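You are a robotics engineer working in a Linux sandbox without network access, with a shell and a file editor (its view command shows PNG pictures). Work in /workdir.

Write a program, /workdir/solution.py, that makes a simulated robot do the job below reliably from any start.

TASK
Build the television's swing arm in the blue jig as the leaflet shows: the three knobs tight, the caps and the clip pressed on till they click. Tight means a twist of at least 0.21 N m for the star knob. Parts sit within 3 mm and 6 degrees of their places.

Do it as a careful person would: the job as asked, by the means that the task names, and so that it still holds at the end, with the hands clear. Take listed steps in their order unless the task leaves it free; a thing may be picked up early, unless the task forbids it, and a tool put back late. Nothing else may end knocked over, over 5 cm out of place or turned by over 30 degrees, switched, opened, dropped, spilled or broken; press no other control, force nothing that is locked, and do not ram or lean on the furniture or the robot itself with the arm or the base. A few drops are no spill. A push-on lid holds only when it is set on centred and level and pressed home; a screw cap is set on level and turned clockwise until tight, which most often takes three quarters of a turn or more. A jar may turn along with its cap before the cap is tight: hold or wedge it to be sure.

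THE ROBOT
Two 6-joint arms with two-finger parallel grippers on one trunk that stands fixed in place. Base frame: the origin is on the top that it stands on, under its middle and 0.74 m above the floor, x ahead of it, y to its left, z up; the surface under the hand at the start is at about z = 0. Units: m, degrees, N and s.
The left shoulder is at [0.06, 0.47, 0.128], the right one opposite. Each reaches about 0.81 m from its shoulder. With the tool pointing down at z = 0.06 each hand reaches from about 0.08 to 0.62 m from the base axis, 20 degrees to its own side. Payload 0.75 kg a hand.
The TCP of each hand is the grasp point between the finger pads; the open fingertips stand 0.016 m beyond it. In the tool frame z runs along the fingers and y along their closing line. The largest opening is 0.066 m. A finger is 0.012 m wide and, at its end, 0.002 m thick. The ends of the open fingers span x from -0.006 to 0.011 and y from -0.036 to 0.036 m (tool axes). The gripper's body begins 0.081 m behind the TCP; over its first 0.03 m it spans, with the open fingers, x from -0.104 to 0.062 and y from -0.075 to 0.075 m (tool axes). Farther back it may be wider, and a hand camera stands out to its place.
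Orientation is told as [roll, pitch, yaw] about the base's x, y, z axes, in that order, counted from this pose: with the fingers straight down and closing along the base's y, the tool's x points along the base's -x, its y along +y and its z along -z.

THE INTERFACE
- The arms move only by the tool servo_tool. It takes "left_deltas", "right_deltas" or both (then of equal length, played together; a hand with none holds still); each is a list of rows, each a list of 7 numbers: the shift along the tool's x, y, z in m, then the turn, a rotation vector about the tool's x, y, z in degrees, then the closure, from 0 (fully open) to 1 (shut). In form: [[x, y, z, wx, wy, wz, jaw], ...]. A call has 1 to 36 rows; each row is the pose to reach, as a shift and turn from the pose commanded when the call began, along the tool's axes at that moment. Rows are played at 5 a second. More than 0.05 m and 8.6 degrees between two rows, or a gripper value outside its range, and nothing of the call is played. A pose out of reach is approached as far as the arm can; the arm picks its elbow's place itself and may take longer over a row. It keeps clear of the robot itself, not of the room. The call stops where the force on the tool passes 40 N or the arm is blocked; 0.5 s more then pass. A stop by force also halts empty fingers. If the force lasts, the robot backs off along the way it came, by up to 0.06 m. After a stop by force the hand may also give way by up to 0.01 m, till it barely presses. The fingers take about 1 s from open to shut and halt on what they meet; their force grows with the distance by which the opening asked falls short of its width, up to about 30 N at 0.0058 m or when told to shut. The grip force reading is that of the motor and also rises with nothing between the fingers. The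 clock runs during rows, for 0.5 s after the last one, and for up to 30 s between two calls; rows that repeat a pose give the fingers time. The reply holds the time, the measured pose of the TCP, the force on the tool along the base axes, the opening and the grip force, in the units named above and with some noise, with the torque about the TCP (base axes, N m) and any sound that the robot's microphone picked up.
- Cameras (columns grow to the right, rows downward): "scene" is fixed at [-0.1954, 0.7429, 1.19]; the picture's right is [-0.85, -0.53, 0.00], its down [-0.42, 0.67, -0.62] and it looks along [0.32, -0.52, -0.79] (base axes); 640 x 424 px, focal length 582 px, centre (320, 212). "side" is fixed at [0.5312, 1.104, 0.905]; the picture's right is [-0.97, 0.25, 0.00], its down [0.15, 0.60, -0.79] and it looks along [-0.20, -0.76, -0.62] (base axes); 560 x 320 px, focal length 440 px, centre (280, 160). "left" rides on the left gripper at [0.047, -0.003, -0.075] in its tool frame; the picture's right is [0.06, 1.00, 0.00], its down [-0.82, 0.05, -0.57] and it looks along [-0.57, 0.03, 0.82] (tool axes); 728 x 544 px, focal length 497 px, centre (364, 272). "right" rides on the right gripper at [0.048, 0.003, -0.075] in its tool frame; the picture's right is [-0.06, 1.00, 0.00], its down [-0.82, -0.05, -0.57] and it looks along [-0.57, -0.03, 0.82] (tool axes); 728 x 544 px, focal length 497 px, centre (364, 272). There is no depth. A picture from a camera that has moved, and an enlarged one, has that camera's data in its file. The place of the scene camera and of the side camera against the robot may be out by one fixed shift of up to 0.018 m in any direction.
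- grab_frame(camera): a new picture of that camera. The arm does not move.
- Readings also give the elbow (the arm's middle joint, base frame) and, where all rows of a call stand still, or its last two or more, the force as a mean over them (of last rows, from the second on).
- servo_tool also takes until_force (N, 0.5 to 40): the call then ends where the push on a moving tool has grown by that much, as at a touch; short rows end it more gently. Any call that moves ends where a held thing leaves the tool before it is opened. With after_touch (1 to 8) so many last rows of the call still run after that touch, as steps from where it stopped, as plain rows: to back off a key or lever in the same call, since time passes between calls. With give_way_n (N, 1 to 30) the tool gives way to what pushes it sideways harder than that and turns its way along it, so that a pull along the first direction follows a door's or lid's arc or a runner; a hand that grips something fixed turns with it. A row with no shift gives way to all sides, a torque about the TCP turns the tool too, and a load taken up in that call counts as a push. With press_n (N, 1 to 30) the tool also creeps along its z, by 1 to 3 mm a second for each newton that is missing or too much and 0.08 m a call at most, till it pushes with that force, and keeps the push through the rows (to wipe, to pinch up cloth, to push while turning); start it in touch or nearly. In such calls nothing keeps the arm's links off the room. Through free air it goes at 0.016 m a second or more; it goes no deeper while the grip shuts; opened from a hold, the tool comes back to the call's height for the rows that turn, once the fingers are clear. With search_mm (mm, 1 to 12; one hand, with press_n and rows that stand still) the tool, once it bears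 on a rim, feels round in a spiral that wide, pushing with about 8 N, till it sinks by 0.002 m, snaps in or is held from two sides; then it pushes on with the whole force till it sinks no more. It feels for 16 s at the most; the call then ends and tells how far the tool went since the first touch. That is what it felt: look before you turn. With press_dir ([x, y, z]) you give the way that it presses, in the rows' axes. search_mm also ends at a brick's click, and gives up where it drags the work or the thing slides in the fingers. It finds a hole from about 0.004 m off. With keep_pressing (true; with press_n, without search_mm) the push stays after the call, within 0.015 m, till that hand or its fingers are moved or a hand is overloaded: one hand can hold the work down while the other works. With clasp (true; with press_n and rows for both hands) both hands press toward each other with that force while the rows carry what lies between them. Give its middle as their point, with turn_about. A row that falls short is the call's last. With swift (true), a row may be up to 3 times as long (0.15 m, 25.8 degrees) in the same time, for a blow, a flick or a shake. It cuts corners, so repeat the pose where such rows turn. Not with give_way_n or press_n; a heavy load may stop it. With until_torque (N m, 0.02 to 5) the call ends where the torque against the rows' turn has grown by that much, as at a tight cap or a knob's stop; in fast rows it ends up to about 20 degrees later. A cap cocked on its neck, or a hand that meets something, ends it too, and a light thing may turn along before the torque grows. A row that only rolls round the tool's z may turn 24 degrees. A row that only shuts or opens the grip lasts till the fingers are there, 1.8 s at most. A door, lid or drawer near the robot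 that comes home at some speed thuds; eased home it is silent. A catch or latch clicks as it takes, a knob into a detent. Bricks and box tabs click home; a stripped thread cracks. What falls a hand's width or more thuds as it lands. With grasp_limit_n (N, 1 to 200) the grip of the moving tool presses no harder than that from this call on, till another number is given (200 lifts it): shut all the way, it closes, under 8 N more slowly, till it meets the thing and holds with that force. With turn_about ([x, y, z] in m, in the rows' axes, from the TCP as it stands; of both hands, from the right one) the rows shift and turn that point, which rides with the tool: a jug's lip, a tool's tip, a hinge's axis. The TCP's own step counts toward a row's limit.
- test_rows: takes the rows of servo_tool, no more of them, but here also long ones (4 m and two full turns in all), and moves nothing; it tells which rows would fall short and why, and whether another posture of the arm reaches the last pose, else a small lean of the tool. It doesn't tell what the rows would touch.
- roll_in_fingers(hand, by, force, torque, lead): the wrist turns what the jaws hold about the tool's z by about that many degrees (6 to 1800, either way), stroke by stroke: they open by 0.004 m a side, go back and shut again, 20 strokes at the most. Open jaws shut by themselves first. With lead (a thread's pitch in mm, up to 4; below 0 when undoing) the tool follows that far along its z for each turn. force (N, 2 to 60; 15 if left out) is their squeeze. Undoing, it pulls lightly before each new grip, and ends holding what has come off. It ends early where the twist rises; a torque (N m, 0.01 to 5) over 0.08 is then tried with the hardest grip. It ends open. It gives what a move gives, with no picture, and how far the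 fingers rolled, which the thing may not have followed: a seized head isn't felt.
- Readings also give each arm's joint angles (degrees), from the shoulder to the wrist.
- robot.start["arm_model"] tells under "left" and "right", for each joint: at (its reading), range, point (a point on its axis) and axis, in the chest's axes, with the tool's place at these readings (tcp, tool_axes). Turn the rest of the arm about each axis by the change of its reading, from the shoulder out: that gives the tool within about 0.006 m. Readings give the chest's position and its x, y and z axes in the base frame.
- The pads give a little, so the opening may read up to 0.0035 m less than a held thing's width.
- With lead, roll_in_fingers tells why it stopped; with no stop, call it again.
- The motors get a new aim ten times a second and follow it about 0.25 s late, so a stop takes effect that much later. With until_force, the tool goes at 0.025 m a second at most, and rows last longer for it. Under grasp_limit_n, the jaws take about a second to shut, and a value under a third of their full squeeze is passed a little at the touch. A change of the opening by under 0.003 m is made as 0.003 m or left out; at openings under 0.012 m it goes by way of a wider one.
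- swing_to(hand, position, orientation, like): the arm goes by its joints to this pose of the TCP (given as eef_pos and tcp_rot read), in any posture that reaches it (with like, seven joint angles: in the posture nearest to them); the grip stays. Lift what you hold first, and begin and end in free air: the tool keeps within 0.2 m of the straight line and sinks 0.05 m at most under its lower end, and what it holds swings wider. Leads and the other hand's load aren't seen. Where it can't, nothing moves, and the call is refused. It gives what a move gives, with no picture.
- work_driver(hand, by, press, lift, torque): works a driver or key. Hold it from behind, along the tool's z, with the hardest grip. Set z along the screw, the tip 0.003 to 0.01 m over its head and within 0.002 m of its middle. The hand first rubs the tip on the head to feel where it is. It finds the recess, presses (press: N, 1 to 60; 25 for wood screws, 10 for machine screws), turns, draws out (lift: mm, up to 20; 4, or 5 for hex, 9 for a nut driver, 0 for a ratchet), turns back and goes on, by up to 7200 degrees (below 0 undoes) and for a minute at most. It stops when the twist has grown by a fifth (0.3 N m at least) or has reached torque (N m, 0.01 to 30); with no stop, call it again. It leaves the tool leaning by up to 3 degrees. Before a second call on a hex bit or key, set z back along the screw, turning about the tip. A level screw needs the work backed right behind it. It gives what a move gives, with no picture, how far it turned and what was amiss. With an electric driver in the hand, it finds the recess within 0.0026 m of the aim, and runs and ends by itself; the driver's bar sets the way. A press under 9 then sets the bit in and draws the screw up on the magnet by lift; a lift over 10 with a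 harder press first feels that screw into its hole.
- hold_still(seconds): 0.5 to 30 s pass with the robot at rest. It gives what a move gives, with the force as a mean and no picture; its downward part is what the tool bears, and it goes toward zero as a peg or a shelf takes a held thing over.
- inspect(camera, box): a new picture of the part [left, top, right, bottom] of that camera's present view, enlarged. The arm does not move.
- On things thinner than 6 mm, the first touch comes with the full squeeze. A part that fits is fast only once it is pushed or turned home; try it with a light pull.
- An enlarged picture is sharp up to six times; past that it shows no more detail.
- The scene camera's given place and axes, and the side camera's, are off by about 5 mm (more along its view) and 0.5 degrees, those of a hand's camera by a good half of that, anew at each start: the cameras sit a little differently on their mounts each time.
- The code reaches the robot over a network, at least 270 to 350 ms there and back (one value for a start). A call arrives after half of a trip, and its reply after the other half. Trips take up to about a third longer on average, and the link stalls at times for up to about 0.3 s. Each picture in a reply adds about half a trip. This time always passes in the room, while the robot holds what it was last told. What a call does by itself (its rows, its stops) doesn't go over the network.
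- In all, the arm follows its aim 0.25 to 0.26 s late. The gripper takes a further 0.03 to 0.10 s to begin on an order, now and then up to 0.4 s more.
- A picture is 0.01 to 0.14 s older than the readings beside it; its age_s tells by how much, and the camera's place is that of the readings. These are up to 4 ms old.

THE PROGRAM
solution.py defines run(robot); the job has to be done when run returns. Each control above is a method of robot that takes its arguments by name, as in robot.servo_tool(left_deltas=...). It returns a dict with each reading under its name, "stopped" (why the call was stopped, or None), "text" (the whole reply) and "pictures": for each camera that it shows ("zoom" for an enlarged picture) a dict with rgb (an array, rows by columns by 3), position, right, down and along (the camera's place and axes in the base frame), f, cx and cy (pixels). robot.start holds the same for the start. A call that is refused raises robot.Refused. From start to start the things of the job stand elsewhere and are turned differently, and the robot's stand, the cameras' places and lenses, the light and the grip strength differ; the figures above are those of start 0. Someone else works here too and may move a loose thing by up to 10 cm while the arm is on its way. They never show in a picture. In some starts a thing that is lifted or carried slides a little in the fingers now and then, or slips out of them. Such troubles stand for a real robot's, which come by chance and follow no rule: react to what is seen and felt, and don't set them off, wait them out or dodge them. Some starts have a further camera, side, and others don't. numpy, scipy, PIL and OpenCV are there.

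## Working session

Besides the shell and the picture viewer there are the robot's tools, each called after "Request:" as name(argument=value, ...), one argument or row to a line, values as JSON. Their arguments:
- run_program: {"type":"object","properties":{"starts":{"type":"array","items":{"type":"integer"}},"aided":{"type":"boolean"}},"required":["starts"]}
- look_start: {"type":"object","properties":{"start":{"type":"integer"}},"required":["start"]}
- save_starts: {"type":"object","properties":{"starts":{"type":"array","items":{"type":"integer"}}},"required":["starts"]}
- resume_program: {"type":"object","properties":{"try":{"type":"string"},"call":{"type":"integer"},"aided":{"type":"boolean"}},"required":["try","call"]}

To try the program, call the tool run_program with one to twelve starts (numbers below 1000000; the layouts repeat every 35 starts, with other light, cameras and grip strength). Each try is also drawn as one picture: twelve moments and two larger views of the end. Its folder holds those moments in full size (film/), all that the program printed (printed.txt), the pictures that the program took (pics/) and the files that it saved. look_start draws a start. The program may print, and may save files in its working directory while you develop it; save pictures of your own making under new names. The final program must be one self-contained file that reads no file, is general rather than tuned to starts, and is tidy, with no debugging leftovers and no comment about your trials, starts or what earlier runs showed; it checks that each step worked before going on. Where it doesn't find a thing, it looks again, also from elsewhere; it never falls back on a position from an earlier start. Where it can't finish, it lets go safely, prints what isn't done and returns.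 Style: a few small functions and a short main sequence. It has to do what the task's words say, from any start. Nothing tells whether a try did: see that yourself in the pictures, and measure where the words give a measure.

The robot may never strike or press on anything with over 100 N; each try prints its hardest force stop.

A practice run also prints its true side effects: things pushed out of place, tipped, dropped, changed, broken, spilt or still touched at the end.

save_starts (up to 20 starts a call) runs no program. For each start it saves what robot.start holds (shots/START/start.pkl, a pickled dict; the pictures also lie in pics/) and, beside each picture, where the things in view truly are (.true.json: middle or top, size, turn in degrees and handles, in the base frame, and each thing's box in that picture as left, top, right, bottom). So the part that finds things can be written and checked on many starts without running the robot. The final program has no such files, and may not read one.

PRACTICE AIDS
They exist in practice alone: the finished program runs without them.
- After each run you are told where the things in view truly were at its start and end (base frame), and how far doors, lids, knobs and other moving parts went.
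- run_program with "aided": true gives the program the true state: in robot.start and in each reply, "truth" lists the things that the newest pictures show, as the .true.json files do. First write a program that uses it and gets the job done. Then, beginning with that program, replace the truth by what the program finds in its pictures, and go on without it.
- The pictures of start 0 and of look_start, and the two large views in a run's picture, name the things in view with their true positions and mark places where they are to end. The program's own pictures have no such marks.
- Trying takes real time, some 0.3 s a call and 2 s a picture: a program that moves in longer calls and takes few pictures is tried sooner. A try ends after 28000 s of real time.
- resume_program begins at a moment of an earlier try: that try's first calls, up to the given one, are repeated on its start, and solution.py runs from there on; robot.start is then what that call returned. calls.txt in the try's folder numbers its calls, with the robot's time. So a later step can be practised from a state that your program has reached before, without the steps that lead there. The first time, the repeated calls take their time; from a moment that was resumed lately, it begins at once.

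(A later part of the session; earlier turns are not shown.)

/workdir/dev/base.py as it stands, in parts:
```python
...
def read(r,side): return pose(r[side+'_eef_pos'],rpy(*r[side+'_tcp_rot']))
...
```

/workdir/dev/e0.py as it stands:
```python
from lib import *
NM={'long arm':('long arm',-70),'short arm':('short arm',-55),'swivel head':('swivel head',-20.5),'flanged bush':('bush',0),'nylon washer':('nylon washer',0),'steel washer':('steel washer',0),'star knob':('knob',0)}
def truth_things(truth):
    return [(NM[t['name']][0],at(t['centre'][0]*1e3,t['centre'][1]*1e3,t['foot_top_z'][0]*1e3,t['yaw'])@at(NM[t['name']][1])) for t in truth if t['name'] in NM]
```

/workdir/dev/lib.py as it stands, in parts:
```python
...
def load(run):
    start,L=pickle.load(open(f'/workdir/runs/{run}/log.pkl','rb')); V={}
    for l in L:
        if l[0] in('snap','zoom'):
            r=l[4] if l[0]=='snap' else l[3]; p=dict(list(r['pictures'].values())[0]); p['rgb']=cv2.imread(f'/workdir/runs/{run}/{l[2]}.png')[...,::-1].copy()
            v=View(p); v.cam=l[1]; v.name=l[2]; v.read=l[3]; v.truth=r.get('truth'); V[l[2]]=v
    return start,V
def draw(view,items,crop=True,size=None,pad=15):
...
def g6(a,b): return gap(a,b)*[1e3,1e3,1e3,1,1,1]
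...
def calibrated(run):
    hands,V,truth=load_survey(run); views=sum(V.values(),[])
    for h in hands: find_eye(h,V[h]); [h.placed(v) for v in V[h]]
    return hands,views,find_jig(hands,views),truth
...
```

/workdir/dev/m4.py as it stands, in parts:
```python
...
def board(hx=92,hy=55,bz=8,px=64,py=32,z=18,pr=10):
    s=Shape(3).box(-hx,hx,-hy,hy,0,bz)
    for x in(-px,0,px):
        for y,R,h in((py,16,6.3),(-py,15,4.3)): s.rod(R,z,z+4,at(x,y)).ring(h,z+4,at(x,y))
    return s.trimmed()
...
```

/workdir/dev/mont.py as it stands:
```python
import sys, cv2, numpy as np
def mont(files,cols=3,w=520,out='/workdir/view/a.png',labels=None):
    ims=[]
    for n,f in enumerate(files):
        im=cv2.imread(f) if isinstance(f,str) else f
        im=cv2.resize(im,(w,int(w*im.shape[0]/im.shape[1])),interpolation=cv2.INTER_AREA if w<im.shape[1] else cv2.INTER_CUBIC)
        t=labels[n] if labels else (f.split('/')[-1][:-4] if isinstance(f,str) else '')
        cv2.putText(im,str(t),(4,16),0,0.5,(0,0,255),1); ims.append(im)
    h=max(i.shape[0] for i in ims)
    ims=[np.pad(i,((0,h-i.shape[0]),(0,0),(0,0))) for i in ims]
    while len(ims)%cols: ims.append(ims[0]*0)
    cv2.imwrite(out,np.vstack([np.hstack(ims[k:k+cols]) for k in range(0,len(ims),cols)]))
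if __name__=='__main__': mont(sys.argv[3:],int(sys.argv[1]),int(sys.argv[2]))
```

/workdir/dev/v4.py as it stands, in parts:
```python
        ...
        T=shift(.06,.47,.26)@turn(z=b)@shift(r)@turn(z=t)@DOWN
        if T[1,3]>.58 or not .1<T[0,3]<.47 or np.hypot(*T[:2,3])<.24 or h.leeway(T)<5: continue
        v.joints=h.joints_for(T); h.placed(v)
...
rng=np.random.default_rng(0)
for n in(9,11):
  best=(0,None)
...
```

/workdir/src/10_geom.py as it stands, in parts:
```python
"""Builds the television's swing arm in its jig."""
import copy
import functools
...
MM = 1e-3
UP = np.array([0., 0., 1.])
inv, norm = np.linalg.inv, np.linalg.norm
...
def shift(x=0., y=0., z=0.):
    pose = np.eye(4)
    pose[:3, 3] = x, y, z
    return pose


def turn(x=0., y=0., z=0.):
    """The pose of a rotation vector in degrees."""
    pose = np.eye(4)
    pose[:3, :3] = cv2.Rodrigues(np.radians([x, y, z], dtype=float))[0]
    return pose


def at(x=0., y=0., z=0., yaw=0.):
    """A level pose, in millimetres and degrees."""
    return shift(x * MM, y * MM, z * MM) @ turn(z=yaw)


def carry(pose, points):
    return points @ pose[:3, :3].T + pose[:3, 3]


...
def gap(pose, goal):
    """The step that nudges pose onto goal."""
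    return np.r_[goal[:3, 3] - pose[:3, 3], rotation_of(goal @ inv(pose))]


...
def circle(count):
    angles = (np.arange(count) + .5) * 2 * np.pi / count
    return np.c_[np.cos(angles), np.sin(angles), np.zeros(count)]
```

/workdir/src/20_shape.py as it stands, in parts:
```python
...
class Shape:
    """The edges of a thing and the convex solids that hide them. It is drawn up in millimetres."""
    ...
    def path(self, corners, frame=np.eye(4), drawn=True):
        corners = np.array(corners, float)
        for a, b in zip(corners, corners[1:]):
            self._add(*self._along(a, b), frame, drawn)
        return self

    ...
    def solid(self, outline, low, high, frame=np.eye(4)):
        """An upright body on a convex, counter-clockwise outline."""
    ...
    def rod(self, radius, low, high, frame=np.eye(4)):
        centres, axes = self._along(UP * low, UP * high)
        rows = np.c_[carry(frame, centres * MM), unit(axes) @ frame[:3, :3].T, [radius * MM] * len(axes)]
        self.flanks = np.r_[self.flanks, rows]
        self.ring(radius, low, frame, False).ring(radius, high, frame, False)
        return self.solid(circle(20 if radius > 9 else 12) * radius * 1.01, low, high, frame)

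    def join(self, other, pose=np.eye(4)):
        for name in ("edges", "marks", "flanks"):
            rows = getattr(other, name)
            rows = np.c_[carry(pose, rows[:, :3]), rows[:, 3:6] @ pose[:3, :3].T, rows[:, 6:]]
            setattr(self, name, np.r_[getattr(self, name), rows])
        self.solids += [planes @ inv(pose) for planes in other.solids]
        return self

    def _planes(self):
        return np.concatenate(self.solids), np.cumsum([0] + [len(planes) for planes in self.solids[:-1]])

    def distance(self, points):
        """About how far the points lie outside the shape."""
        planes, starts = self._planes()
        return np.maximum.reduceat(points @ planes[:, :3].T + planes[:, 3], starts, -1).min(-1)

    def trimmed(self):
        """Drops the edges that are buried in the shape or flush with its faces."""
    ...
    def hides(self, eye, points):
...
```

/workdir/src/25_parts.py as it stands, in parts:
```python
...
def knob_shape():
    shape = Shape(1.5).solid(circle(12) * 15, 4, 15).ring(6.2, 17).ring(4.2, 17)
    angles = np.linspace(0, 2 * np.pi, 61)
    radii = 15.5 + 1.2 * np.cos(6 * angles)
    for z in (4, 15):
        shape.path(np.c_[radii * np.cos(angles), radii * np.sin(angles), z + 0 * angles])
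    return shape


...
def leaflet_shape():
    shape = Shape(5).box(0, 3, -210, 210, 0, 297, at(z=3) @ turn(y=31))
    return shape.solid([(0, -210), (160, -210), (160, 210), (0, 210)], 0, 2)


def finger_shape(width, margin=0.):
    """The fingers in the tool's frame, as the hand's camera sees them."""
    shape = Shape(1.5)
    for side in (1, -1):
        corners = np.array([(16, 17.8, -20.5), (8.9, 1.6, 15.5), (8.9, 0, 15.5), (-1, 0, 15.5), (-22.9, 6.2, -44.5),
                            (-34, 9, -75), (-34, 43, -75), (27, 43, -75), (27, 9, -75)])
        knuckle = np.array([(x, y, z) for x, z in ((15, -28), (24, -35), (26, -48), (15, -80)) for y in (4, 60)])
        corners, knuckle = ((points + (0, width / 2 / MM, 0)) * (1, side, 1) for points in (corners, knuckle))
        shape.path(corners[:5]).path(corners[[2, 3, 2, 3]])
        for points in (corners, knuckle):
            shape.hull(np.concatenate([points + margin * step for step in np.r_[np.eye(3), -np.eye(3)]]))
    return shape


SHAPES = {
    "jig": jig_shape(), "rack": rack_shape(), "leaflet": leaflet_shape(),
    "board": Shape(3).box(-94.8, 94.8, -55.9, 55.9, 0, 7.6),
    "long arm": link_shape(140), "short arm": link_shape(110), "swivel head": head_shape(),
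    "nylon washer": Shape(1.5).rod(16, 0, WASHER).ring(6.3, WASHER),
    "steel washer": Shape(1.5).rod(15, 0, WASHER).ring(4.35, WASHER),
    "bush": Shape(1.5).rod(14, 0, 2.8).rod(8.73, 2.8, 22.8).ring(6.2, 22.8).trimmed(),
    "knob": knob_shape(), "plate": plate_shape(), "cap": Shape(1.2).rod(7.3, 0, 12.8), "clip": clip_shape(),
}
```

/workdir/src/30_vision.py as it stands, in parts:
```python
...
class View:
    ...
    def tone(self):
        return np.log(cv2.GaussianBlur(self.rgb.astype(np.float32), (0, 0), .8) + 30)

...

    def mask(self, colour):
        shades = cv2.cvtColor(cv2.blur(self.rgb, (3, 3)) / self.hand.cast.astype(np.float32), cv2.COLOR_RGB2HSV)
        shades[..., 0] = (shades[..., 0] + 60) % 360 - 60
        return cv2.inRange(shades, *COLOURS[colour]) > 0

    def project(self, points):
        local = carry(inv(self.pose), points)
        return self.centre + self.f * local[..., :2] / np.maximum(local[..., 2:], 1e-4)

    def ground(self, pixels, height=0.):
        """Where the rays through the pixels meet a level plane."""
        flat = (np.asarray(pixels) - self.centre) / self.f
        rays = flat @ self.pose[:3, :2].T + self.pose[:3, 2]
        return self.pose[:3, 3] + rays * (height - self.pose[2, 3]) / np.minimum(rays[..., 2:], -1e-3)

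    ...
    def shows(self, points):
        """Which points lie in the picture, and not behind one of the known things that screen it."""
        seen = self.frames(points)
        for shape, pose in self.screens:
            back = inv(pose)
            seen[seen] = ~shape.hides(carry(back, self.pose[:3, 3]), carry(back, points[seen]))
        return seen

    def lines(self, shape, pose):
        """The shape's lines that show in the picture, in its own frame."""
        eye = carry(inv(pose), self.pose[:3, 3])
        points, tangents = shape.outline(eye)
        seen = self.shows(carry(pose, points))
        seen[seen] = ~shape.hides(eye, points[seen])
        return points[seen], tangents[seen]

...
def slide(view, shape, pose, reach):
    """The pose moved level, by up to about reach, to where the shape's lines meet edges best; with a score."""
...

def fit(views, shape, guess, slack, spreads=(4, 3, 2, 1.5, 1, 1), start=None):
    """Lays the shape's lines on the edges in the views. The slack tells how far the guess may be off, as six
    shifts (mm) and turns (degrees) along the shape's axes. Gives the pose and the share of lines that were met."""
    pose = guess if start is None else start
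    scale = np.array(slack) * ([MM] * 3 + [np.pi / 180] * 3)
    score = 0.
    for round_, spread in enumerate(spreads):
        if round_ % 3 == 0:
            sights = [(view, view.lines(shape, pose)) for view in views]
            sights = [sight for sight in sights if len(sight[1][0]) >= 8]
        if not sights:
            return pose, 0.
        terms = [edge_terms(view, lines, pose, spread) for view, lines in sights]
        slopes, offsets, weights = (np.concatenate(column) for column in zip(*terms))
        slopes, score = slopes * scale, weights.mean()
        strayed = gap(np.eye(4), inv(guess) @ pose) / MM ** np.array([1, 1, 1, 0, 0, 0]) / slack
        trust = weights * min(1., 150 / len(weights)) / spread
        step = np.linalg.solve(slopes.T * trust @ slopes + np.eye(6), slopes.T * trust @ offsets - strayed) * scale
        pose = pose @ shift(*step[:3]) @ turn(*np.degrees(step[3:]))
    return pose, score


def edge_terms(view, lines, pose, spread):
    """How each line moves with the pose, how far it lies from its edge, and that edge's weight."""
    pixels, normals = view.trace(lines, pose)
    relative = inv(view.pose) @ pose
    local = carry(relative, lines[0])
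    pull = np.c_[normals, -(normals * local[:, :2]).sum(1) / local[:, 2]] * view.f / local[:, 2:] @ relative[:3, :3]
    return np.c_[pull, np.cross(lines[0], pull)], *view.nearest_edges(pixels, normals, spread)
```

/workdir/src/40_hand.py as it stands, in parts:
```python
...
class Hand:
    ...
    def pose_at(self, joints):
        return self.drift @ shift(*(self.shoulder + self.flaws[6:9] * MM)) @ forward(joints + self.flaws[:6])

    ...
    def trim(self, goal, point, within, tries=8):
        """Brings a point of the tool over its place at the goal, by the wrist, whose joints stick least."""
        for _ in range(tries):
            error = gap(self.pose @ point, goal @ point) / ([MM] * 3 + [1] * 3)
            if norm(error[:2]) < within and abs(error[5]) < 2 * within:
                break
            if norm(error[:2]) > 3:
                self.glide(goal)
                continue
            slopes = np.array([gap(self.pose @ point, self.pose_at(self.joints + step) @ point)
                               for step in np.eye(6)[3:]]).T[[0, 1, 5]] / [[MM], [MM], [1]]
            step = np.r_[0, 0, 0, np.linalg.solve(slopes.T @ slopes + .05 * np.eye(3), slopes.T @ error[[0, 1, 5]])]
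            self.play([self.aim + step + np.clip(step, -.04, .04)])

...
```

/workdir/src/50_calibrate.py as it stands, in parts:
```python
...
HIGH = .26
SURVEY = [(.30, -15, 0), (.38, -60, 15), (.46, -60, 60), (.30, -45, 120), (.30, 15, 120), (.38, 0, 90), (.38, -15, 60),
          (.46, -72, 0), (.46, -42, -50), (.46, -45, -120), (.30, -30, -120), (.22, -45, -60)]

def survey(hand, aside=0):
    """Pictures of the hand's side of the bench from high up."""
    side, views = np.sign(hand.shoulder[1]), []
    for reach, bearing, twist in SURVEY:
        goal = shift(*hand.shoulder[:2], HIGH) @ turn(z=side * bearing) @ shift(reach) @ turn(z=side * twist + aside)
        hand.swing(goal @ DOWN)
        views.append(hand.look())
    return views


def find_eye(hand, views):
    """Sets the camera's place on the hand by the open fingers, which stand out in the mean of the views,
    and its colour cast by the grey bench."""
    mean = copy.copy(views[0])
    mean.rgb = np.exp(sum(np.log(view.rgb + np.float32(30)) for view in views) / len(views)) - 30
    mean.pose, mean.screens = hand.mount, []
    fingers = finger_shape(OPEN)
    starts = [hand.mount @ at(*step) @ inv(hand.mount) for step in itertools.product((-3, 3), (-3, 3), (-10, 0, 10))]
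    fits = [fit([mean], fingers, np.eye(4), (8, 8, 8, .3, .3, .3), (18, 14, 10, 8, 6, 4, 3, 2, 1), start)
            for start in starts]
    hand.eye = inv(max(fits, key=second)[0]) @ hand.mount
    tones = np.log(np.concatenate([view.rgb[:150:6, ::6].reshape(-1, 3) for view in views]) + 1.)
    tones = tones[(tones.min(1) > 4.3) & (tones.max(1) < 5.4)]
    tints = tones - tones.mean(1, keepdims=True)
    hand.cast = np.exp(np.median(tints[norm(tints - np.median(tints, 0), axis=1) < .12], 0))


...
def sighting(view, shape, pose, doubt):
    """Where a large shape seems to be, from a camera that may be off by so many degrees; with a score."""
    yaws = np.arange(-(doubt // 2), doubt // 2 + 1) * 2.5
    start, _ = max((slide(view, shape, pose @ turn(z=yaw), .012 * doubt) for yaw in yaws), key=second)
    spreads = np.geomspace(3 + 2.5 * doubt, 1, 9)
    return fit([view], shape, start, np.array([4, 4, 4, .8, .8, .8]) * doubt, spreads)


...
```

View /workdir/view/a.png

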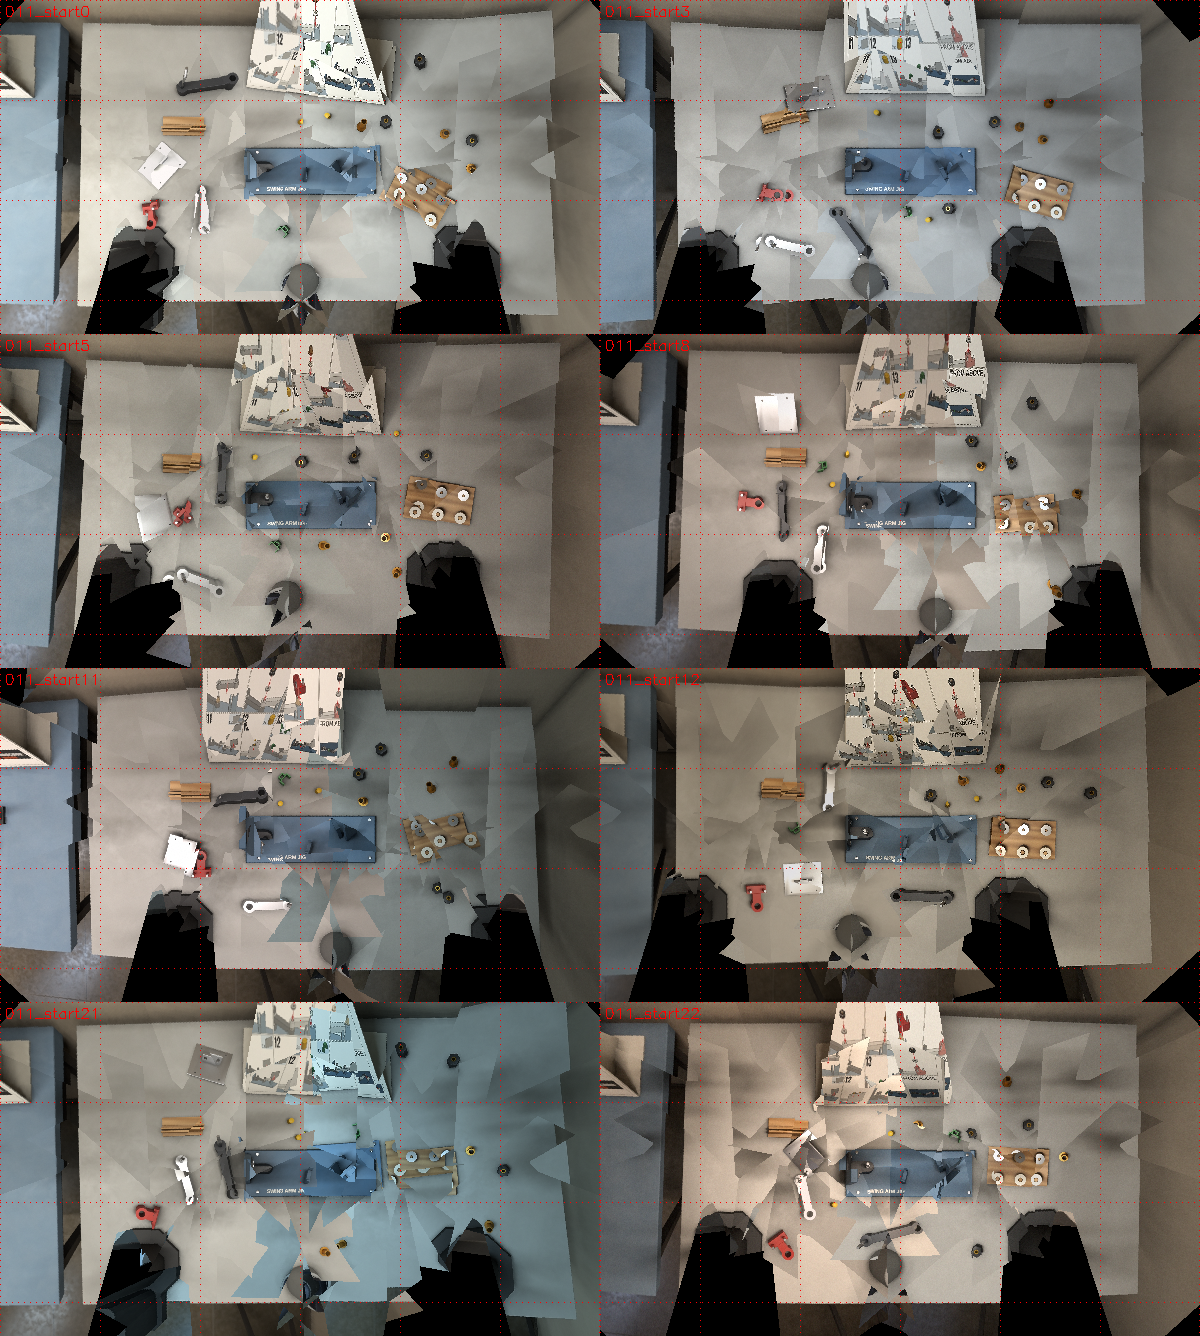

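```bash
cd /workdir/dev && sed -i 's/if T\[1,3\]>.58 or/if carry(T,np.array([(-.111,.03,0),(-.111,-.03,0),(.066,0,0),(.03,.075,0),(.03,-.075,0),(-.03,.075,0),(-.03,-.075,0)]))[:,1].max()>.55 or/; s/for n in(9,11)/for n in(10,)/' v4.py && python3 v4.py; python3 - <<'E'
import json
for t in json.load(open('/workdir/shots/16/pics/000_scene.true.json'))['things'][10:]: print(t)
E
cat > v8.py <<'E'
from lib import *
start,V=load('008_start7'); print(list(V))
E
python3 v8.py; cat m5.py | head -40
```

```text
(194, 1203) 0.9659185369908562
10 1.124064054156722 0.9551122194513716 [(0.46, -45, -120), (0.22, 0, -120), (0.22, -45, -60), (0.3, 0, 0), (0.38, -60, 30), (0.3, -15, 60), (0.46, -45, 60), (0.38, -45, 60), (0.3, -15, 120), (0.22, -15, 120)]
{'name': 'swivel head', 'centre': [0.098, 0.296, 0.02], 'size': [0.075, 0.056, 0.039], 'yaw': 54.0, 'tilt': 0, 'foot_top_z': [0.0, 0.039], 'box': [310, 358, 340, 385]}
{'name': 'steel washer', 'centre': [0.34, -0.476, 0.02], 'size': [0.03, 0.03, 0.004], 'yaw': 92.0, 'tilt': 0, 'foot_top_z': [0.018, 0.022], 'box': [351, 126, 360, 133]}
{'name': 'television plate', 'centre': [0.499, 0.307, 0.017], 'size': [0.026, 0.114, 0.096], 'yaw': 40.0, 'tilt': 106, 'foot_top_z': [-0.02, 0.054], 'box': [151, 282, 192, 330]}
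{'name': 'star knob', 'centre': [0.433, -0.4, 0.009], 'size': [0.033, 0.033, 0.017], 'yaw': -13.0, 'tilt': 0, 'foot_top_z': [0.0, 0.017], 'box': [313, 133, 323, 143]}
{'name': 'star knob', 'centre': [0.19, -0.41, 0.009], 'size': [0.033, 0.033, 0.017], 'yaw': 169.0, 'tilt': 0, 'foot_top_z': [0.0, 0.017], 'box': [390, 152, 401, 162]}
{'name': 'star knob', 'centre': [0.444, -0.129, 0.009], 'size': [0.033, 0.033, 0.017], 'yaw': 108.0, 'tilt': 0, 'foot_top_z': [0.0, 0.017], 'box': [268, 188, 280, 199]}
['z_star_knob_scene', 'z_star_knob_side', 'z_television_plate_scene', 'z_television_plate_side', 'z_steel_washer_scene', 'z_steel_washer_side', 'z_swivel_head_scene', 'z_swivel_head_side', 'z_flanged_bush_scene', 'z_flanged_bush_side', 'z_nylon_washer_scene', 'z_nylon_washer_side', 'z_short_arm_scene', 'z_short_arm_side', 'z_long_arm_scene', 'z_long_arm_side', 'z_clip_scene', 'z_clip_side', 'z_cap_scene', 'z_cap_side', 'z_rack_scene', 'z_rack_side', 'z_post_scene', 'z_post_side', 'z_cr1_scene', 'z_cr1_side', 'z_cr2_scene', 'z_cr2_side', 'h_star_knob_0', 'h_star_knob_1', 'h_star_knob_2', 'h_television_plate_0', 'h_television_plate_1', 'h_television_plate_2', 'h_steel_washer_0', 'h_steel_washer_1', 'h_steel_washer_2', 'h_swivel_head_0', 'h_swivel_head_1', 'h_swivel_head_2', 'h_flanged_bush_0', 'h_flanged_bush_2', 'h_nylon_washer_0', 'h_nylon_washer_1', 'h_nylon_washer_2', 'h_short_arm_0', 'h_short_arm_1', 'h_short_arm_2', 'h_long_arm_0', 'h_long_arm_1', 'h_long_arm_2', 'h_clip_1', 'h_rack_0', 'h_rack_1', 'h_rack_2', 'h_post_0', 'h_post_1', 'h_post_2', 'h_cr1_0', 'h_cr1_1', 'h_cr1_2', 'h_cr2_0', 'h_cr2_1', 'h_cr2_2', 'leaf', 'leafb']
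from lib import *
def fingers(w=66,xa=6,xb=-4.5,ka=.3,kb=.25,ky=.4,t=2,zt=16,dy=0,kb2=0):
    s=Shape(1.5).solid(circle(4),-300,-290)
    for g in(1,-1):
        y=w/2+dy
        s.path([(xa+ka*60,g*(y+t+ky*60),zt-60),(xa,g*(y+t),zt),(xa,g*y,zt),(xb,g*y,zt),(xb-kb*60,g*(y+kb2),zt-60)])
    return s
def f2(w=66,xa=6,xb=-4.5,KA=18,KB=15,KY=24,t=2,zt=16,dy=0,kb2=0): return fingers(w,xa,xb,KA/60,KB/60,KY/60,t,zt,dy,kb2)
obs=[]; X={'left':[],'right':[]}
for i in range(36):
    s=pickle.load(open(f'../shots/{i}/start.pkl','rb'))
    for side in X:
        v=View(s['pictures'][side]); T=tool_of(s,side); X[side].append(g6(np.eye(4),inv(T)@v.pose)); obs.append([v,T,(3,3,3,.3,.3,.3)])
for side in X: print(side,np.mean(X[side],0),np.std(X[side],0))
for run in('007_start3','007_start7'):
  _,V=load(run)
  for k,v in V.items():
    if k[0]=='f' and '100' not in k: v.kw=dict(w=v.read[v.cam+'_width']*1e3); obs.insert(0,[v,tool_of(v.read,v.cam),(3,3,3,.3,.3,.3)])
del V
v,T,_=obs[12]
def onplane(p,y):
    M=inv(T)@v.pose; d=M[:3,:3]@np.r_[(np.array(p)-v.centre)/v.f,1]; return (M[:3,3]+d*(y-M[1,3])/d[1])*1e3
print([onplane(p,-.0345).round(1) for p in[(191,171),(197,217),(66,543),(0,275),(0,218)]])
par=defaults(f2); par.update(KA=12,KB=9.7,KY=24)
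for o in obs:
    S=f2(**{**par,**getattr(o[0],'kw',{})}); o.append(o[1])
    o[1]=max((fit([o[0]],S,o[1],o[2],(14,10,8,6,4,3),start=o[1]@at(x,y)) for x in(-3,3) for y in(-3,3)),key=lambda x:x[1])[0]
pri=[o.pop() for o in obs]
for it in range(2):
    par=refine(f2,par,[k for k in par if k not in('w','KY')],obs,(10,8,5,3,2,1) if it==0 else(2,1,1))
    E=np.array([g6(np.eye(4),inv(p)@o[1]) for p,o in zip(pri,obs)]); print(E[12:].mean(0),E[12:].std(0))
print(E[:12].round(2))
ims=[draw(o[0],[(f2(**{**par,**getattr(o[0],'kw',{})}),o[1])],False,520) for o in(obs[0],obs[13])]
def knob(R=16.5,r=14.3,H=17,zt=14.5,zb=3,ro=6.3,ri=4.2):
    s=Shape(1.5); a=np.linspace(0,2*np.pi,61); rad=(R+r)/2+(R-r)/2*np.cos(6*a)
    for z in(zt,zb): s.path(np.c_[rad*np.cos(a),rad*np.sin(a),z+0*a])
    return s.solid(circle(12)*r*1.05,zb,zt).ring(ro,H).ring(ri,H)
C=pickle.load(open('cams7.pkl','rb')); _,W=load('008_start7'); obs=[]; par=defaults(knob); S=knob(); T=at(390,-70,0,95)
for k,v in W.items():
    if 'knob' not in k: continue
```

```bash
cd /workdir/runs/008_start7 && python3 ../../dev/mont.py 4 380 z_star_knob_side.png h_star_knob_1.png z_cap_side.png z_clip_side.png z_television_plate_side.png h_television_plate_1.png z_swivel_head_side.png z_short_arm_side.png
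```

```text
(no output)
```

View /workdir/view/a.png

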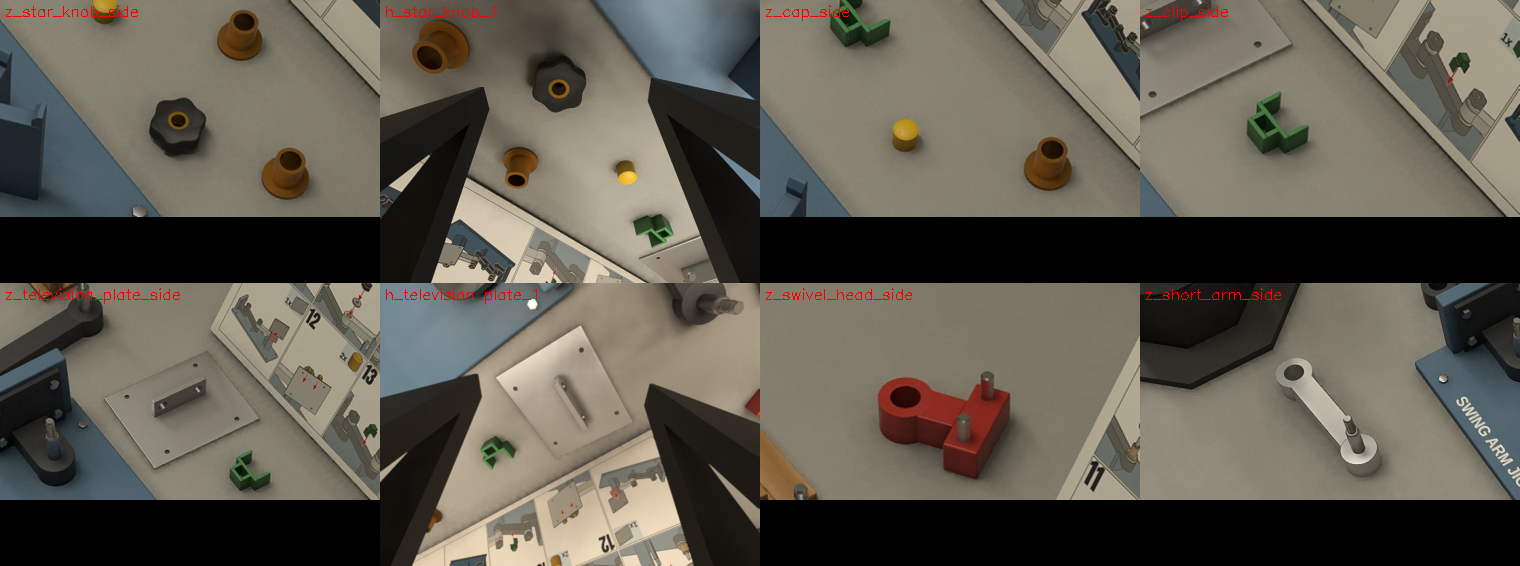

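```bash
cd /workdir && python3 - <<'E'
s=open('src/30_vision.py').read()
a=s.index('def fit('); b=s.index('def edge_terms')
s=s[:a]+'''def fit(views, shape, guess, slack, spread=4., pivot=None):
    """Lays the shape's lines on the edges that are within about spread pixels. The slack tells how far the guess
    may be off, as three shifts (mm) and turns (degrees) about the pivot. Gives the pose and the share of lines met."""
    pose = pivot = shift(*carry(guess, shape.middle)) if pivot is None else pivot
    shape = Shape().join(shape, inv(pivot) @ guess)
    scale = np.array(slack) * ([MM] * 3 + [np.pi / 180] * 3)
    for round_, spread in enumerate([*np.geomspace(spread, 1, int(3 * np.log(spread)) + 2), 1]):
        if round_ % 3 == 0:
            sights = [(view, view.lines(shape, pose)) for view in views]
            sights = [sight for sight in sights if len(sight[1][0]) >= 8]
        if not sights:
            return guess, 0.
        terms = [edge_terms(view, lines, pose, spread) for view, lines in sights]
        slopes, offsets, weights = (np.concatenate(column) for column in zip(*terms))
        slopes = slopes * scale
        strayed = gap(np.eye(4), inv(pivot) @ pose) / UNITS / slack
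        trust = weights * min(1., 150 / len(weights)) / spread
        step = np.linalg.solve(slopes.T * trust @ slopes + np.eye(6), slopes.T * trust @ offsets - strayed) * scale
        pose = pose @ shift(*step[:3]) @ turn(*np.degrees(step[3:]))
    return pose @ inv(pivot) @ guess, weights.mean()


'''+s[b:]
s=s.replace('''    def mask(self, colour):
''','''    @functools.lru_cache(4)
    def mask(self, colour):
        """The pixels of that colour; for "grey", those near an edge."""
        if colour == "grey":
            edges = cv2.morphologyEx(self.tone(), cv2.MORPH_GRADIENT, np.ones((3, 3))).max(2)
            return cv2.dilate(edges, np.ones((5, 5))) > .09
''')
open('src/30_vision.py','w').write(s)
s=open('src/10_geom.py').read().replace('UP = np','UNITS = np.array([MM, MM, MM, 1, 1, 1])\nUP = np'); open('src/10_geom.py','w').write(s)
s=open('src/40_hand.py').read().replace('([MM] * 3 + [1] * 3)','UNITS'); open('src/40_hand.py','w').write(s)
s=open('src/20_shape.py').read()
s=s.replace('''    def _planes(self):
        return np''','''    @functools.cached_property
    def points(self):
        return np.r_[self.edges[:, :3], self.marks[:, :3], self.flanks[:, :3]]

    @functools.cached_property
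    def middle(self):
        return (self.points.min(0) + self.points.max(0)) / 2

    @functools.cached_property
    def radius(self):
        return norm(self.points - self.middle, axis=1).max()

    @functools.cached_property
    def planes(self):
        return np''').replace('self._planes()','self.planes')
open('src/20_shape.py','w').write(s)
s=open('src/50_calibrate.py').read()
s=s.replace('''    fits = [fit([mean], fingers, np.eye(4), (8, 8, 8, .3, .3, .3), (18, 14, 10, 8, 6, 4, 3, 2, 1), start)
            for start in starts]
''','''    fits = [fit([mean], fingers, start, (20, 20, 20, .3, .3, .3), 18) for start in starts]
''').replace('''    spreads = np.geomspace(3 + 2.5 * doubt, 1, 9)
''','').replace("* doubt, spreads)","* doubt, 3 + 2.5 * doubt)")
a=s.index('SURVEY = '); b=s.index('def survey')
s=s[:a]+'''SURVEY = [(.30, 0, 0), (.30, -15, 60), (.22, -15, 120), (.32, -15, 110), (.38, -45, 60), (.46, -50, 60),
          (.38, -60, 25), (.46, -72, 0), (.46, -42, -50), (.46, -45, -120), (.22, -5, -120), (.22, -45, -60)]


'''+s[b:]
open('src/50_calibrate.py','w').write(s)
s=open('src/25_parts.py').read()
s=s.replace("Shape(1.5).solid(circle(12) * 15, 4, 15).ring(6.2, 17).ring(4.2, 17)","Shape(1.5).solid(circle(12) * 15, 4, 15).rod(6.2, 0, 17).ring(4.2, 17).ring(4.2, 0)")
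s=s.replace('''def finger_shape(''','''def bench_shape():
    """The bench's top, with the walls behind it and to its right."""
    shape = Shape(20).path([(-710, -432, 0), (710, -432, 0), (710, 432, 0), (-710, 432, 0), (-710, -432, 0)])
    return shape.solid(circle(4) * 1000 + (1427, 0, 0), 0, 900).solid(circle(4) * 1000 + (0, 1150, 0), 0, 900)


def finger_shape(''')
s=s.replace('''"leaflet": leaflet_shape(),
''','''"leaflet": leaflet_shape(), "bench": bench_shape(),
    "pole": Shape(20).rod(55, 0, 45).rod(45, 45, 700), "arm's foot": Shape(20).rod(108, 0, 14).rod(75, 14, 170),
''')
s=s.replace(".ring(6.2, 22.8).trimmed()",".ring(6.2, 22.8).ring(6.2, 0).trimmed()").replace("rod(7.3, 0, 12.8),","rod(7.3, 0, 12.8).ring(4.2, 0),\n   ")
s=s.rstrip()+'''

Kind = collections.namedtuple("Kind", "count colour period tilts")
KINDS = {  # period: the turn after which it looks the same, 0 if round; tilts: the ways to lie, about x and y
    "board": Kind(1, "brown", 180, [(0, 0)]), "rack": Kind(1, "brown", 360, [(0, 0)]),
    "swivel head": Kind(1, "red", 360, [(0, 0), (0, 165), (90, 0), (-90, 0), (0, 90)]),
    "long arm": Kind(1, "dark", 360, [(0, 0), (90, 0), (-90, 0)]),
    "clip": Kind(1, "green", 180, [(0, 90), (0, 0), (0, 180), (90, 0)]),
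    "cap": Kind(2, "yellow", 0, [(0, 0), (0, 90), (0, 180)]),
    "bush": Kind(3, "brown", 0, [(0, 0), (0, 105), (0, 180)]),
    "knob": Kind(3, "dark", 60, [(0, 0), (0, 180), (90, 0)]),
    "nylon washer": Kind(3, "grey", 0, [(0, 0)]), "steel washer": Kind(3, "grey", 0, [(0, 0)]),
    "short arm": Kind(1, "grey", 360, [(0, 0), (90, 0), (-90, 0)]),
    "plate": Kind(1, "grey", 360, [(0, 90), (0, -61), (0, -114)]),
}


'''
open('src/25_parts.py','w').write(s)
s=open('src/10_geom.py').read().replace('import copy','import collections\nimport copy'); open('src/10_geom.py','w').write(s)
E
cat > src/55_search.py <<'E'
# ---------------------------------------------------------------- finding the things

BENCH_GRID = np.mgrid[0:760:5, -860:860:5, 0:1].T[0] * MM


class Thing:
    def __init__(self, name, pose):
        self.name, self.shape, self.pose = name, SHAPES[name], pose

    @property
    def middle(self):
        return carry(self.pose, self.shape.middle)

    def distance(self, points):
        return self.shape.distance(carry(inv(self.pose), points))


def lying(name, tilt):
    """The pose in which the thing lies over the origin when it is tilted so."""
    points = carry(turn(*tilt), SHAPES[name].points)
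    return shift(*-(points.min(0) + points.max(0))[:2] / 2, -points[:, 2].min()) @ turn(*tilt)


def screened(view, things):
    view.screens = view.screens[:1] + [(thing.shape, thing.pose) for thing in things]
    return view


def likely_spots(views, name):
    """Where the views, taken together, show a patch of the thing's colour; the largest comes first."""
    grid = BENCH_GRID + UP * 12 * MM
    votes, weights = np.zeros((2, *grid.shape[:2]))
    for view in views:
        distances = norm(grid - view.pose[:3, 3], axis=2)
        seen = distances < .7
        seen[seen] = view.shows(grid[seen])
        columns, rows = view.project(grid[seen]).round().astype(int).T
        votes[seen] += view.mask(KINDS[name].colour)[rows, columns] / distances[seen] ** 4
        weights[seen] += 1 / distances[seen] ** 4
    size = min(SHAPES[name].radius, .06) / .005
    share = ndimage.gaussian_filter(votes / (weights + 1), size / 2)
    peaks = (share == ndimage.maximum_filter(share, int(size) * 2 + 1)) & (share > .08)
    return BENCH_GRID[peaks][np.argsort(-share[peaks])]


def colour_match(view, name, pose):
    """How well the thing's outline at this pose agrees with the patch of its colour, from 0 to 1."""
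    if KINDS[name].colour == "grey":
        return 1.
    shape, eye = SHAPES[name], view.pose[:3, 3]
    middle = carry(pose, shape.middle)
    spots = middle + np.mgrid[-1:1:30j, -1:1:30j].reshape(2, -1).T * 1.2 * shape.radius @ view.pose[:3, :2].T
    inside = shape.hides(carry(inv(pose), eye), carry(inv(pose), 2 * spots - eye)).reshape(30, 30)
    seen = view.shows(view.ground(view.project(spots), middle[2])) & ndimage.binary_dilation(inside, iterations=4).ravel()
    columns, rows = view.project(spots[seen]).round().astype(int).T
    coloured, inside = view.mask(KINDS[name].colour)[rows, columns], inside.ravel()[seen]
    return min(1., (coloured & inside).sum() / (1 + (coloured | inside).sum()) / .6)


def best_views(views, spot, radius):
    """The views that show most of the ground about the spot, and from nearest."""
    ring = spot + np.r_[circle(8), circle(4) / 2] * radius + UP * .025
    worths = np.array([view.shows(ring).mean() ** 2 / norm(spot - view.pose[:3, 3]) for view in views])
    return [views[k] for k in np.argsort(-worths)[:3] if worths[k] >= .5 * worths.max()]


def recognise(views, name, spot, reach, tilts):
    """The pose near the spot at which the views show the thing best, with a score."""
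    shape, kind = SHAPES[name], KINDS[name]
    views = best_views(views, spot, shape.radius * .7)
    step = 5 if shape.radius > .06 else 10 if shape.radius > .03 else 15
    tries = [slide(views[0], shape, shift(*spot) @ turn(z=yaw) @ lying(name, tilt), reach) for tilt in tilts
             for yaw in range(0, 360 if sum(tilt) % 180 else kind.period or 1, step)]
    tries = sorted(tries, key=second)[-12:]
    slack = (8, 8, 8, 10, 10, 6) if name == "plate" else (5, 5, 1, .5, .5, 6)
    fits = [fit(views[:1], shape, pose, slack, 6 if name == "plate" else 3) for pose, _ in tries]
    fits = [fit(views, shape, pose, slack, 3) for pose, _ in sorted(fits, key=second)[-5:]]
    return max(((pose, score * colour_match(views[0], name, pose)) for pose, score in fits), key=second)


def find_all(views, name, known):
    """The things of this name that the views show beside the known ones."""
    kind, found = KINDS[name], []
    spots = likely_spots([screened(view, known) for view in views], name)
    finds = [recognise(views, name, spot, .01 + SHAPES[name].radius * .7, kind.tilts) for spot in spots[:kind.count + 3]]
    for pose, score in sorted(finds, key=second, reverse=True):
        thing = Thing(name, pose)
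        thing.score = score
        if score > .25 and all(other.distance(thing.middle) > 0 for other in known + found):
            found.append(thing)
    print(name,[round(float(s),2) for _,s in finds])
    return found[:kind.count]


def find_furniture(hands, views, jig):
    """The jig, the robot's feet, the bench and the leaflet that stands behind the jig."""
    things = [Thing("jig", jig), Thing("pole", np.eye(4))] + [Thing("arm's foot", shift(*hand.shoulder[:2])) for hand in hands]
    views = [screened(view, things) for view in views]
    bench, _ = fit(views, SHAPES["bench"], jig @ at(145, 28), (50, 50, .1, .01, .01, 1), 20)
    leaflet, behind = SHAPES["leaflet"], jig @ at(130, 215, 0, 90)
    views = best_views(views, behind[:3, 3], .15)
    tries = [slide(view, leaflet, behind @ at(0, y, 0, yaw), .06) for view in views for y in (-100, 0, 100) for yaw in range(-12, 13, 3)]
    fits = [fit(views, leaflet, pose, (20, 20, 2, .5, 1, 3), 8) for pose, _ in sorted(tries, key=second)[-6:]]
    print('leaflet',[round(float(s),2) for _,s in fits])
    return things + [Thing("bench", bench), Thing("leaflet", max(fits, key=second)[0])]


def find_washers(views, board):
    """The washers on the board's pegs: a row of white nylon ones and a row of steel ones."""
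    ways = []
    for yaw in (0, 180):
        places = [(name, carry(board.pose @ turn(z=yaw), np.array([x, y, 18]) * MM)) for x in (-64, 0, 64)
                  for name, y in (("nylon washer", 32), ("steel washer", -32))]
        finds = [(name, *recognise(views, name, spot, .006, [(0, 0)])) for name, spot in places]
        ways.append(([Thing(name, pose) for name, pose, _ in finds], sum(score for *_, score in finds)))
    print('washers',[round(float(s),2) for _,s in ways])
    return max(ways, key=second)[0]


def find_things(hands, views, jig):
    things = find_furniture(hands, views, jig)
    for name in KINDS:
        if "washer" not in name:
            things += find_all(views, name, things)
        if name == "board" == things[-1].name:
            things += find_washers(views, things[-1])
    return things


E
cat > dev/v9.py <<'E'
from lib import *
import e0
ims=[]
for run in sys.argv[1:]:
    hands,views,jig,truth=calibrated(run); t=time.time()
    things=find_things(hands,views,jig); print(run,'time',round(time.time()-t,1),[(t.name,g6(np.eye(4),inv(jig)@t.pose).round()) for t in things if t.name in('bench','leaflet')])
    bad=[]
    for n,T in e0.truth_things(truth):
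        d=min([(norm(gap(T,t.pose)[:3])*1e3,t.pose[2,2]) for t in things if t.name==n]+[(999,0)])
        if d[0]>5 or d[1]<.99: bad.append((n,T[:2,3],np.round(d,2)))
    tp=[t for t in truth if 'plate' in t['name']][0]
    print('  BAD',bad,'plate',tp['centre'],tp['yaw'],tp['tilt'],[(t.middle.round(3),round(np.degrees(np.arccos(t.pose[2,2]))),round(t.pose[2,0],2)) for t in things if t.name=='plate'])
    for th in things:
        if th.name in('plate','clip','cap','leaflet','rack'):
            v=best_views([screened(v,[t for t in things if t is not th]) for v in views],th.pose[:3,3]*(1,1,0),th.shape.radius*.7)[0]; ims.append(draw(v,[(th.shape,th.pose)],True,300))
mont(ims,6,300)
E
cd dev; python3 v9.py 011_start0 011_start3
```

```text
leaflet [0.94, 0.94, 0.85, 0.74, 0.94, 0.85]
board [0.29, 0.07, 0.01, 0.0]
washers [1.74, 1.45]
rack [0.16, 0.47, 0.0, 0.02]
swivel head [0.36]
long arm [0.3, 0.16, 0.19, 0.15]
clip [0.15]
cap [0.87, 0.9]
bush [0.2, 0.15, 0.25, 0.17, 0.59, 0.08]
knob [0.08, 0.37, 0.15, 0.25, 0.18, 0.18]
short arm [0.37, 0.19, 0.5, 0.37]
plate [0.38, 0.38, 0.35, 0.38]
011_start0 time 39.3 [('bench', array([148.,  28.,  -0.,  -0.,   0.,  -0.])), ('leaflet', array([145., 210.,   3.,   0.,  -1.,  82.]))]
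  BAD [('nylon washer', array([ 0.25, -0.27]), array([14.93,  1.  ])), ('bush', array([ 0.343, -0.49 ]), array([331.72,   1.  ])), ('long arm', array([0.597 , 0.2199]), array([478.44,   0.01])), ('steel washer', array([ 0.307, -0.3  ]), array([19.49,  1.  ])), ('nylon washer', array([ 0.22 , -0.326]), array([22.35,  1.  ])), ('short arm', array([0.27  , 0.2931]), array([403.79,  -0.01])), ('steel washer', array([ 0.276, -0.357]), array([23.55,  1.  ])), ('nylon washer', array([ 0.19 , -0.383]), array([23.53,  1.  ])), ('bush', array([ 0.438, -0.411]), array([232.97,   1.  ])), ('swivel head', array([0.1827, 0.4491]), array([10.39,  1.  ])), ('steel washer', array([ 0.246, -0.413]), array([27.2,  1. ])), ('knob', array([ 0.645, -0.355]), array([999,   0])), ('knob', array([ 0.459, -0.24 ]), array([989.64,   0.01])), ('knob', array([ 0.425, -0.493]), array([999,   0]))] plate [0.348, 0.418, 0.013] -131.0 90 [(array([0.55 , 0.297, 0.023]), 55, np.float64(0.82))]
leaflet [0.71, 0.88, 0.7, 0.85, 0.97, 0.97]
board [0.37, 0.15, 0.01, 0.01]
washers [3.18, 2.31]
rack [0.07, 0.67, 0.02, 0.03]
swivel head [0.37]
long arm [0.27, 0.1, 0.2, 0.25]
clip [0.67]
cap [0.87, 0.9, 0.05]
bush [0.24, 0.4, 0.0, 0.29, 0.36, 0.2]
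knob [0.17, 0.19, 0.3, 0.44, 0.23, 0.34]
short arm [0.34, 0.63, 0.37, 0.35]
plate [0.39, 0.59, 0.37, 0.48]
011_start3 time 39.5 [('bench', array([121.,  31.,   0.,   0.,  -0.,   0.])), ('leaflet', array([141., 219.,   2.,   0.,  -1.,  90.]))]
  BAD [('bush', array([ 0.427, -0.522]), array([140.94,  -0.26])), ('long arm', array([0.2006, 0.0901]), array([709.9 ,   0.02])), ('nylon washer', array([ 0.237, -0.502]), array([8.7, 1. ])), ('bush', array([ 0.465, -0.45 ]), array([154.74,  -0.26])), ('short arm', array([0.0936, 0.1884]), array([431.16,  -0.01])), ('steel washer', array([ 0.299, -0.52 ]), array([9.18, 1.  ])), ('nylon washer', array([ 0.22 , -0.564]), array([8.68, 1.  ])), ('bush', array([ 0.535, -0.541]), array([244.85,  -0.26])), ('swivel head', array([0.2497, 0.2502]), array([23.6,  1. ])), ('steel washer', array([ 0.282, -0.581]), array([8.81, 1.  ])), ('knob', array([ 0.214, -0.243]), array([883.79,  -0.01])), ('knob', array([ 0.436, -0.207]), array([825.69,  -0.  ])), ('knob', array([ 0.478, -0.374]), array([982.31,  -0.  ]))] plate [0.553, 0.167, 0.017] 105.0 90 [(array([0.675, 0.074, 0.015]), 59, np.float64(0.86))]
```

```bash
cd /workdir/dev && cat > v5.py <<'E'
from lib import *
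import e0
for run in sys.argv[1:]:
    hands,views,jig,truth=calibrated(run); W=Shape()
    for n,T in e0.truth_things(truth): W.join(SHAPES[n],T)
    for h in hands: print(h.flaws.round(1))
    for v in views:
        P,sc=sighting(v,SHAPES['jig'],jig,2); tool=v.hand.pose_at(v.joints)@shift(0,0,.25)
        c=shift(*tool[:3,3]); Q,s2=sighting(v,Shape().join(W,inv(c)),c,2)
        print(v.hand.side,v.joints.round(),round(sc,2),len(v.lines(SHAPES['jig'],P)[0]),g6(tool,jig@inv(P)@tool).round(1),round(s2,2),g6(Q,c).round(1))
E
python3 v5.py 011_start0
```

```text
[-0.1  0.1  0.4  0.7 -1.8 -0.8 -5.9 -2.7  0.7  0.1 -0.  -0. ]
[-0.6  0.   0.2  2.5 -1.7  1.3 -4.  -4.9 -0.8 -0.2  0.1  0. ]
left [-15. -11.  96.  -0.  95.  -0.] 0.84 58 [ 6.2  3.7 11.2  1.3 -0.7  0.3] 0.75 [ 0.9 -1.9 17.6  0.7  1.6  1.5]
left [-60.   4.  79.   0.  97. -15.] 0.71 1196 [-0.3  0.2  0.1  0.  -0.1 -0. ] 0.53 [-1.4  3.6  3.7  0.2  0.3 -0.1]
left [-60.  23.  52.   0. 106. -60.] 0.62 921 [-0.1 -0.2  0.1  0.1  0.   0. ] 0.69 [-9.9  8.6  8.8 -0.2  0.7 -2. ]
left [ -45.  -11.   96.    0.   95. -120.] 0.0 0 [-6.4 -2.8  0.  -0.   0.   2.5] 0.62 [ 6.2 -7.6  2.2 -0.7 -2.4  0.1]
left [  15.  -11.   96.   -0.   95. -120.] 0.0 0 [-19.6   0.3   0.   -0.   -0.    2.5] 0.72 [ 7.   6.5  2.6  1.2 -1.6  0.8]
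left [  0.   5.  78.  -0.  97. -90.] 0.0 0 [-16.2   4.4   0.    0.   -0.    2.5] 0.94 [15.  -5.2 12.3  1.8 -1.9 -1.1]
left [-15.   5.  79.  -0.  97. -60.] 0.0 0 [-11.7   3.9   0.   -0.   -0.    2.5] 0.92 [ 0.9 -2.7 15.5  0.6  0.8  1.2]
left [-72.  23.  53.   0. 105.  -0.] 0.75 871 [-0.1  0.1  0.4  0.1 -0.   0. ] 0.67 [ 0.4  1.8  0.6  0.2 -0.  -0.1]
left [-42.  23.  52.  -0. 105.  50.] 0.69 1240 [ 0.6  0.5  1.7  0.2  0.1 -0.1] 0.58 [ 1.3  0.3  1.1  0.2  0.1 -0.3]
left [-45.  23.  52.   0. 105. 120.] 0.68 925 [ 0.5  0.2  1.3  0.2  0.1 -0.1] 0.65 [-3.2 -1.5  0.4  0.2 -0.5 -1.5]
left [-30. -12.  96.  -0.  95. 121.] 0.73 306 [-0.1 -0.7 -2.8 -0.9  0.2 -0.1] 0.62 [ 2.8  0.5  2.3 -0.5  0.6 -0.1]
left [-45. -26. 109.  -0.  97.  60.] 0.69 964 [ 0.8 -0.6 -1.9 -0.1 -0.4 -0. ] 0.69 [ 1.2  0.8  1.   0.1  0.5 -0.1]
right [ 15. -11.  96.   0.  95.  -0.] 0.89 167 [-0.6 -0.5  3.2 -0.7 -0.1 -0.1] 0.82 [ 0.1  1.7 -1.9  0.1 -0.2 -0.2]
right [60.  4. 78. -0. 98. 15.] 0.82 1125 [-0.   0.  -0.4 -0.  -0.2 -0. ] 0.8 [ 1.4  0.1 -1.2  0.4  0.1  0.1]
right [ 60.  23.  52.  -0. 105.  60.] 0.76 877 [ 0.  -0.3  0.5  0.  -0.1 -0. ] 0.74 [-7.1 -4.5  2.2 -0.4 -0.5  2.1]
right [ 45. -11.  96.   0.  95. 119.] 0.0 0 [15.1 -2.7  0.   0.   0.   2.5] 0.75 [-6.8 17.6 -0.6  3.1  0.5 -1.9]
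right [-16. -12.  97.   0.  95. 120.] 0.0 0 [28.2  1.4  0.   0.   0.   2.5] 0.9 [13.   8.6  4.8 -0.4 -2.2 -1.6]
right [ 0.  3. 80.  0. 97. 90.] 0.0 0 [24.4  5.1  0.   0.  -0.   2.5] 0.81 [ 8.1 13.3 -1.8  1.9 -1.  -1.6]
right [15.  5. 77. -0. 98. 60.] 0.0 0 [20.1  4.6  0.   0.  -0.   2.5] 0.81 [ 3.7 15.5 -3.2  2.8  0.  -2. ]
right [ 72.  23.  52.   1. 106.   0.] 0.76 885 [-0.2 -0.  -0.1 -0.  -0.1 -0. ] 0.77 [-0.5  3.1 -1.3  0.1 -0.2 -0.3]
right [ 42.  23.  52.   1. 104. -50.] 0.76 1251 [ 0.5 -0.7  1.5 -0.2 -0.   0. ] 0.77 [-2.   1.8  0.1  0.1 -0.3 -0.4]
right [  45.   23.   52.    0.  105. -120.] 0.74 866 [ 0.7 -0.5  1.9 -0.3 -0.   0. ] 0.89 [ 0.2  2.4  3.5  0.9  0.2 -0.2]
right [  29.  -11.   96.    1.   95. -121.] 0.83 430 [ 0.1  0.2 -0.6 -0.1  0.2  0. ] 0.82 [ 0.   1.7  2.4 -0.1 -0.9 -0.2]
right [ 45. -27. 110.   0.  97. -61.] 0.79 1112 [-0.6  0.2  0.6 -0.2 -0.1 -0. ] 0.8 [-1.3  2.1  1.5 -0.2 -0.4 -0.2]
```

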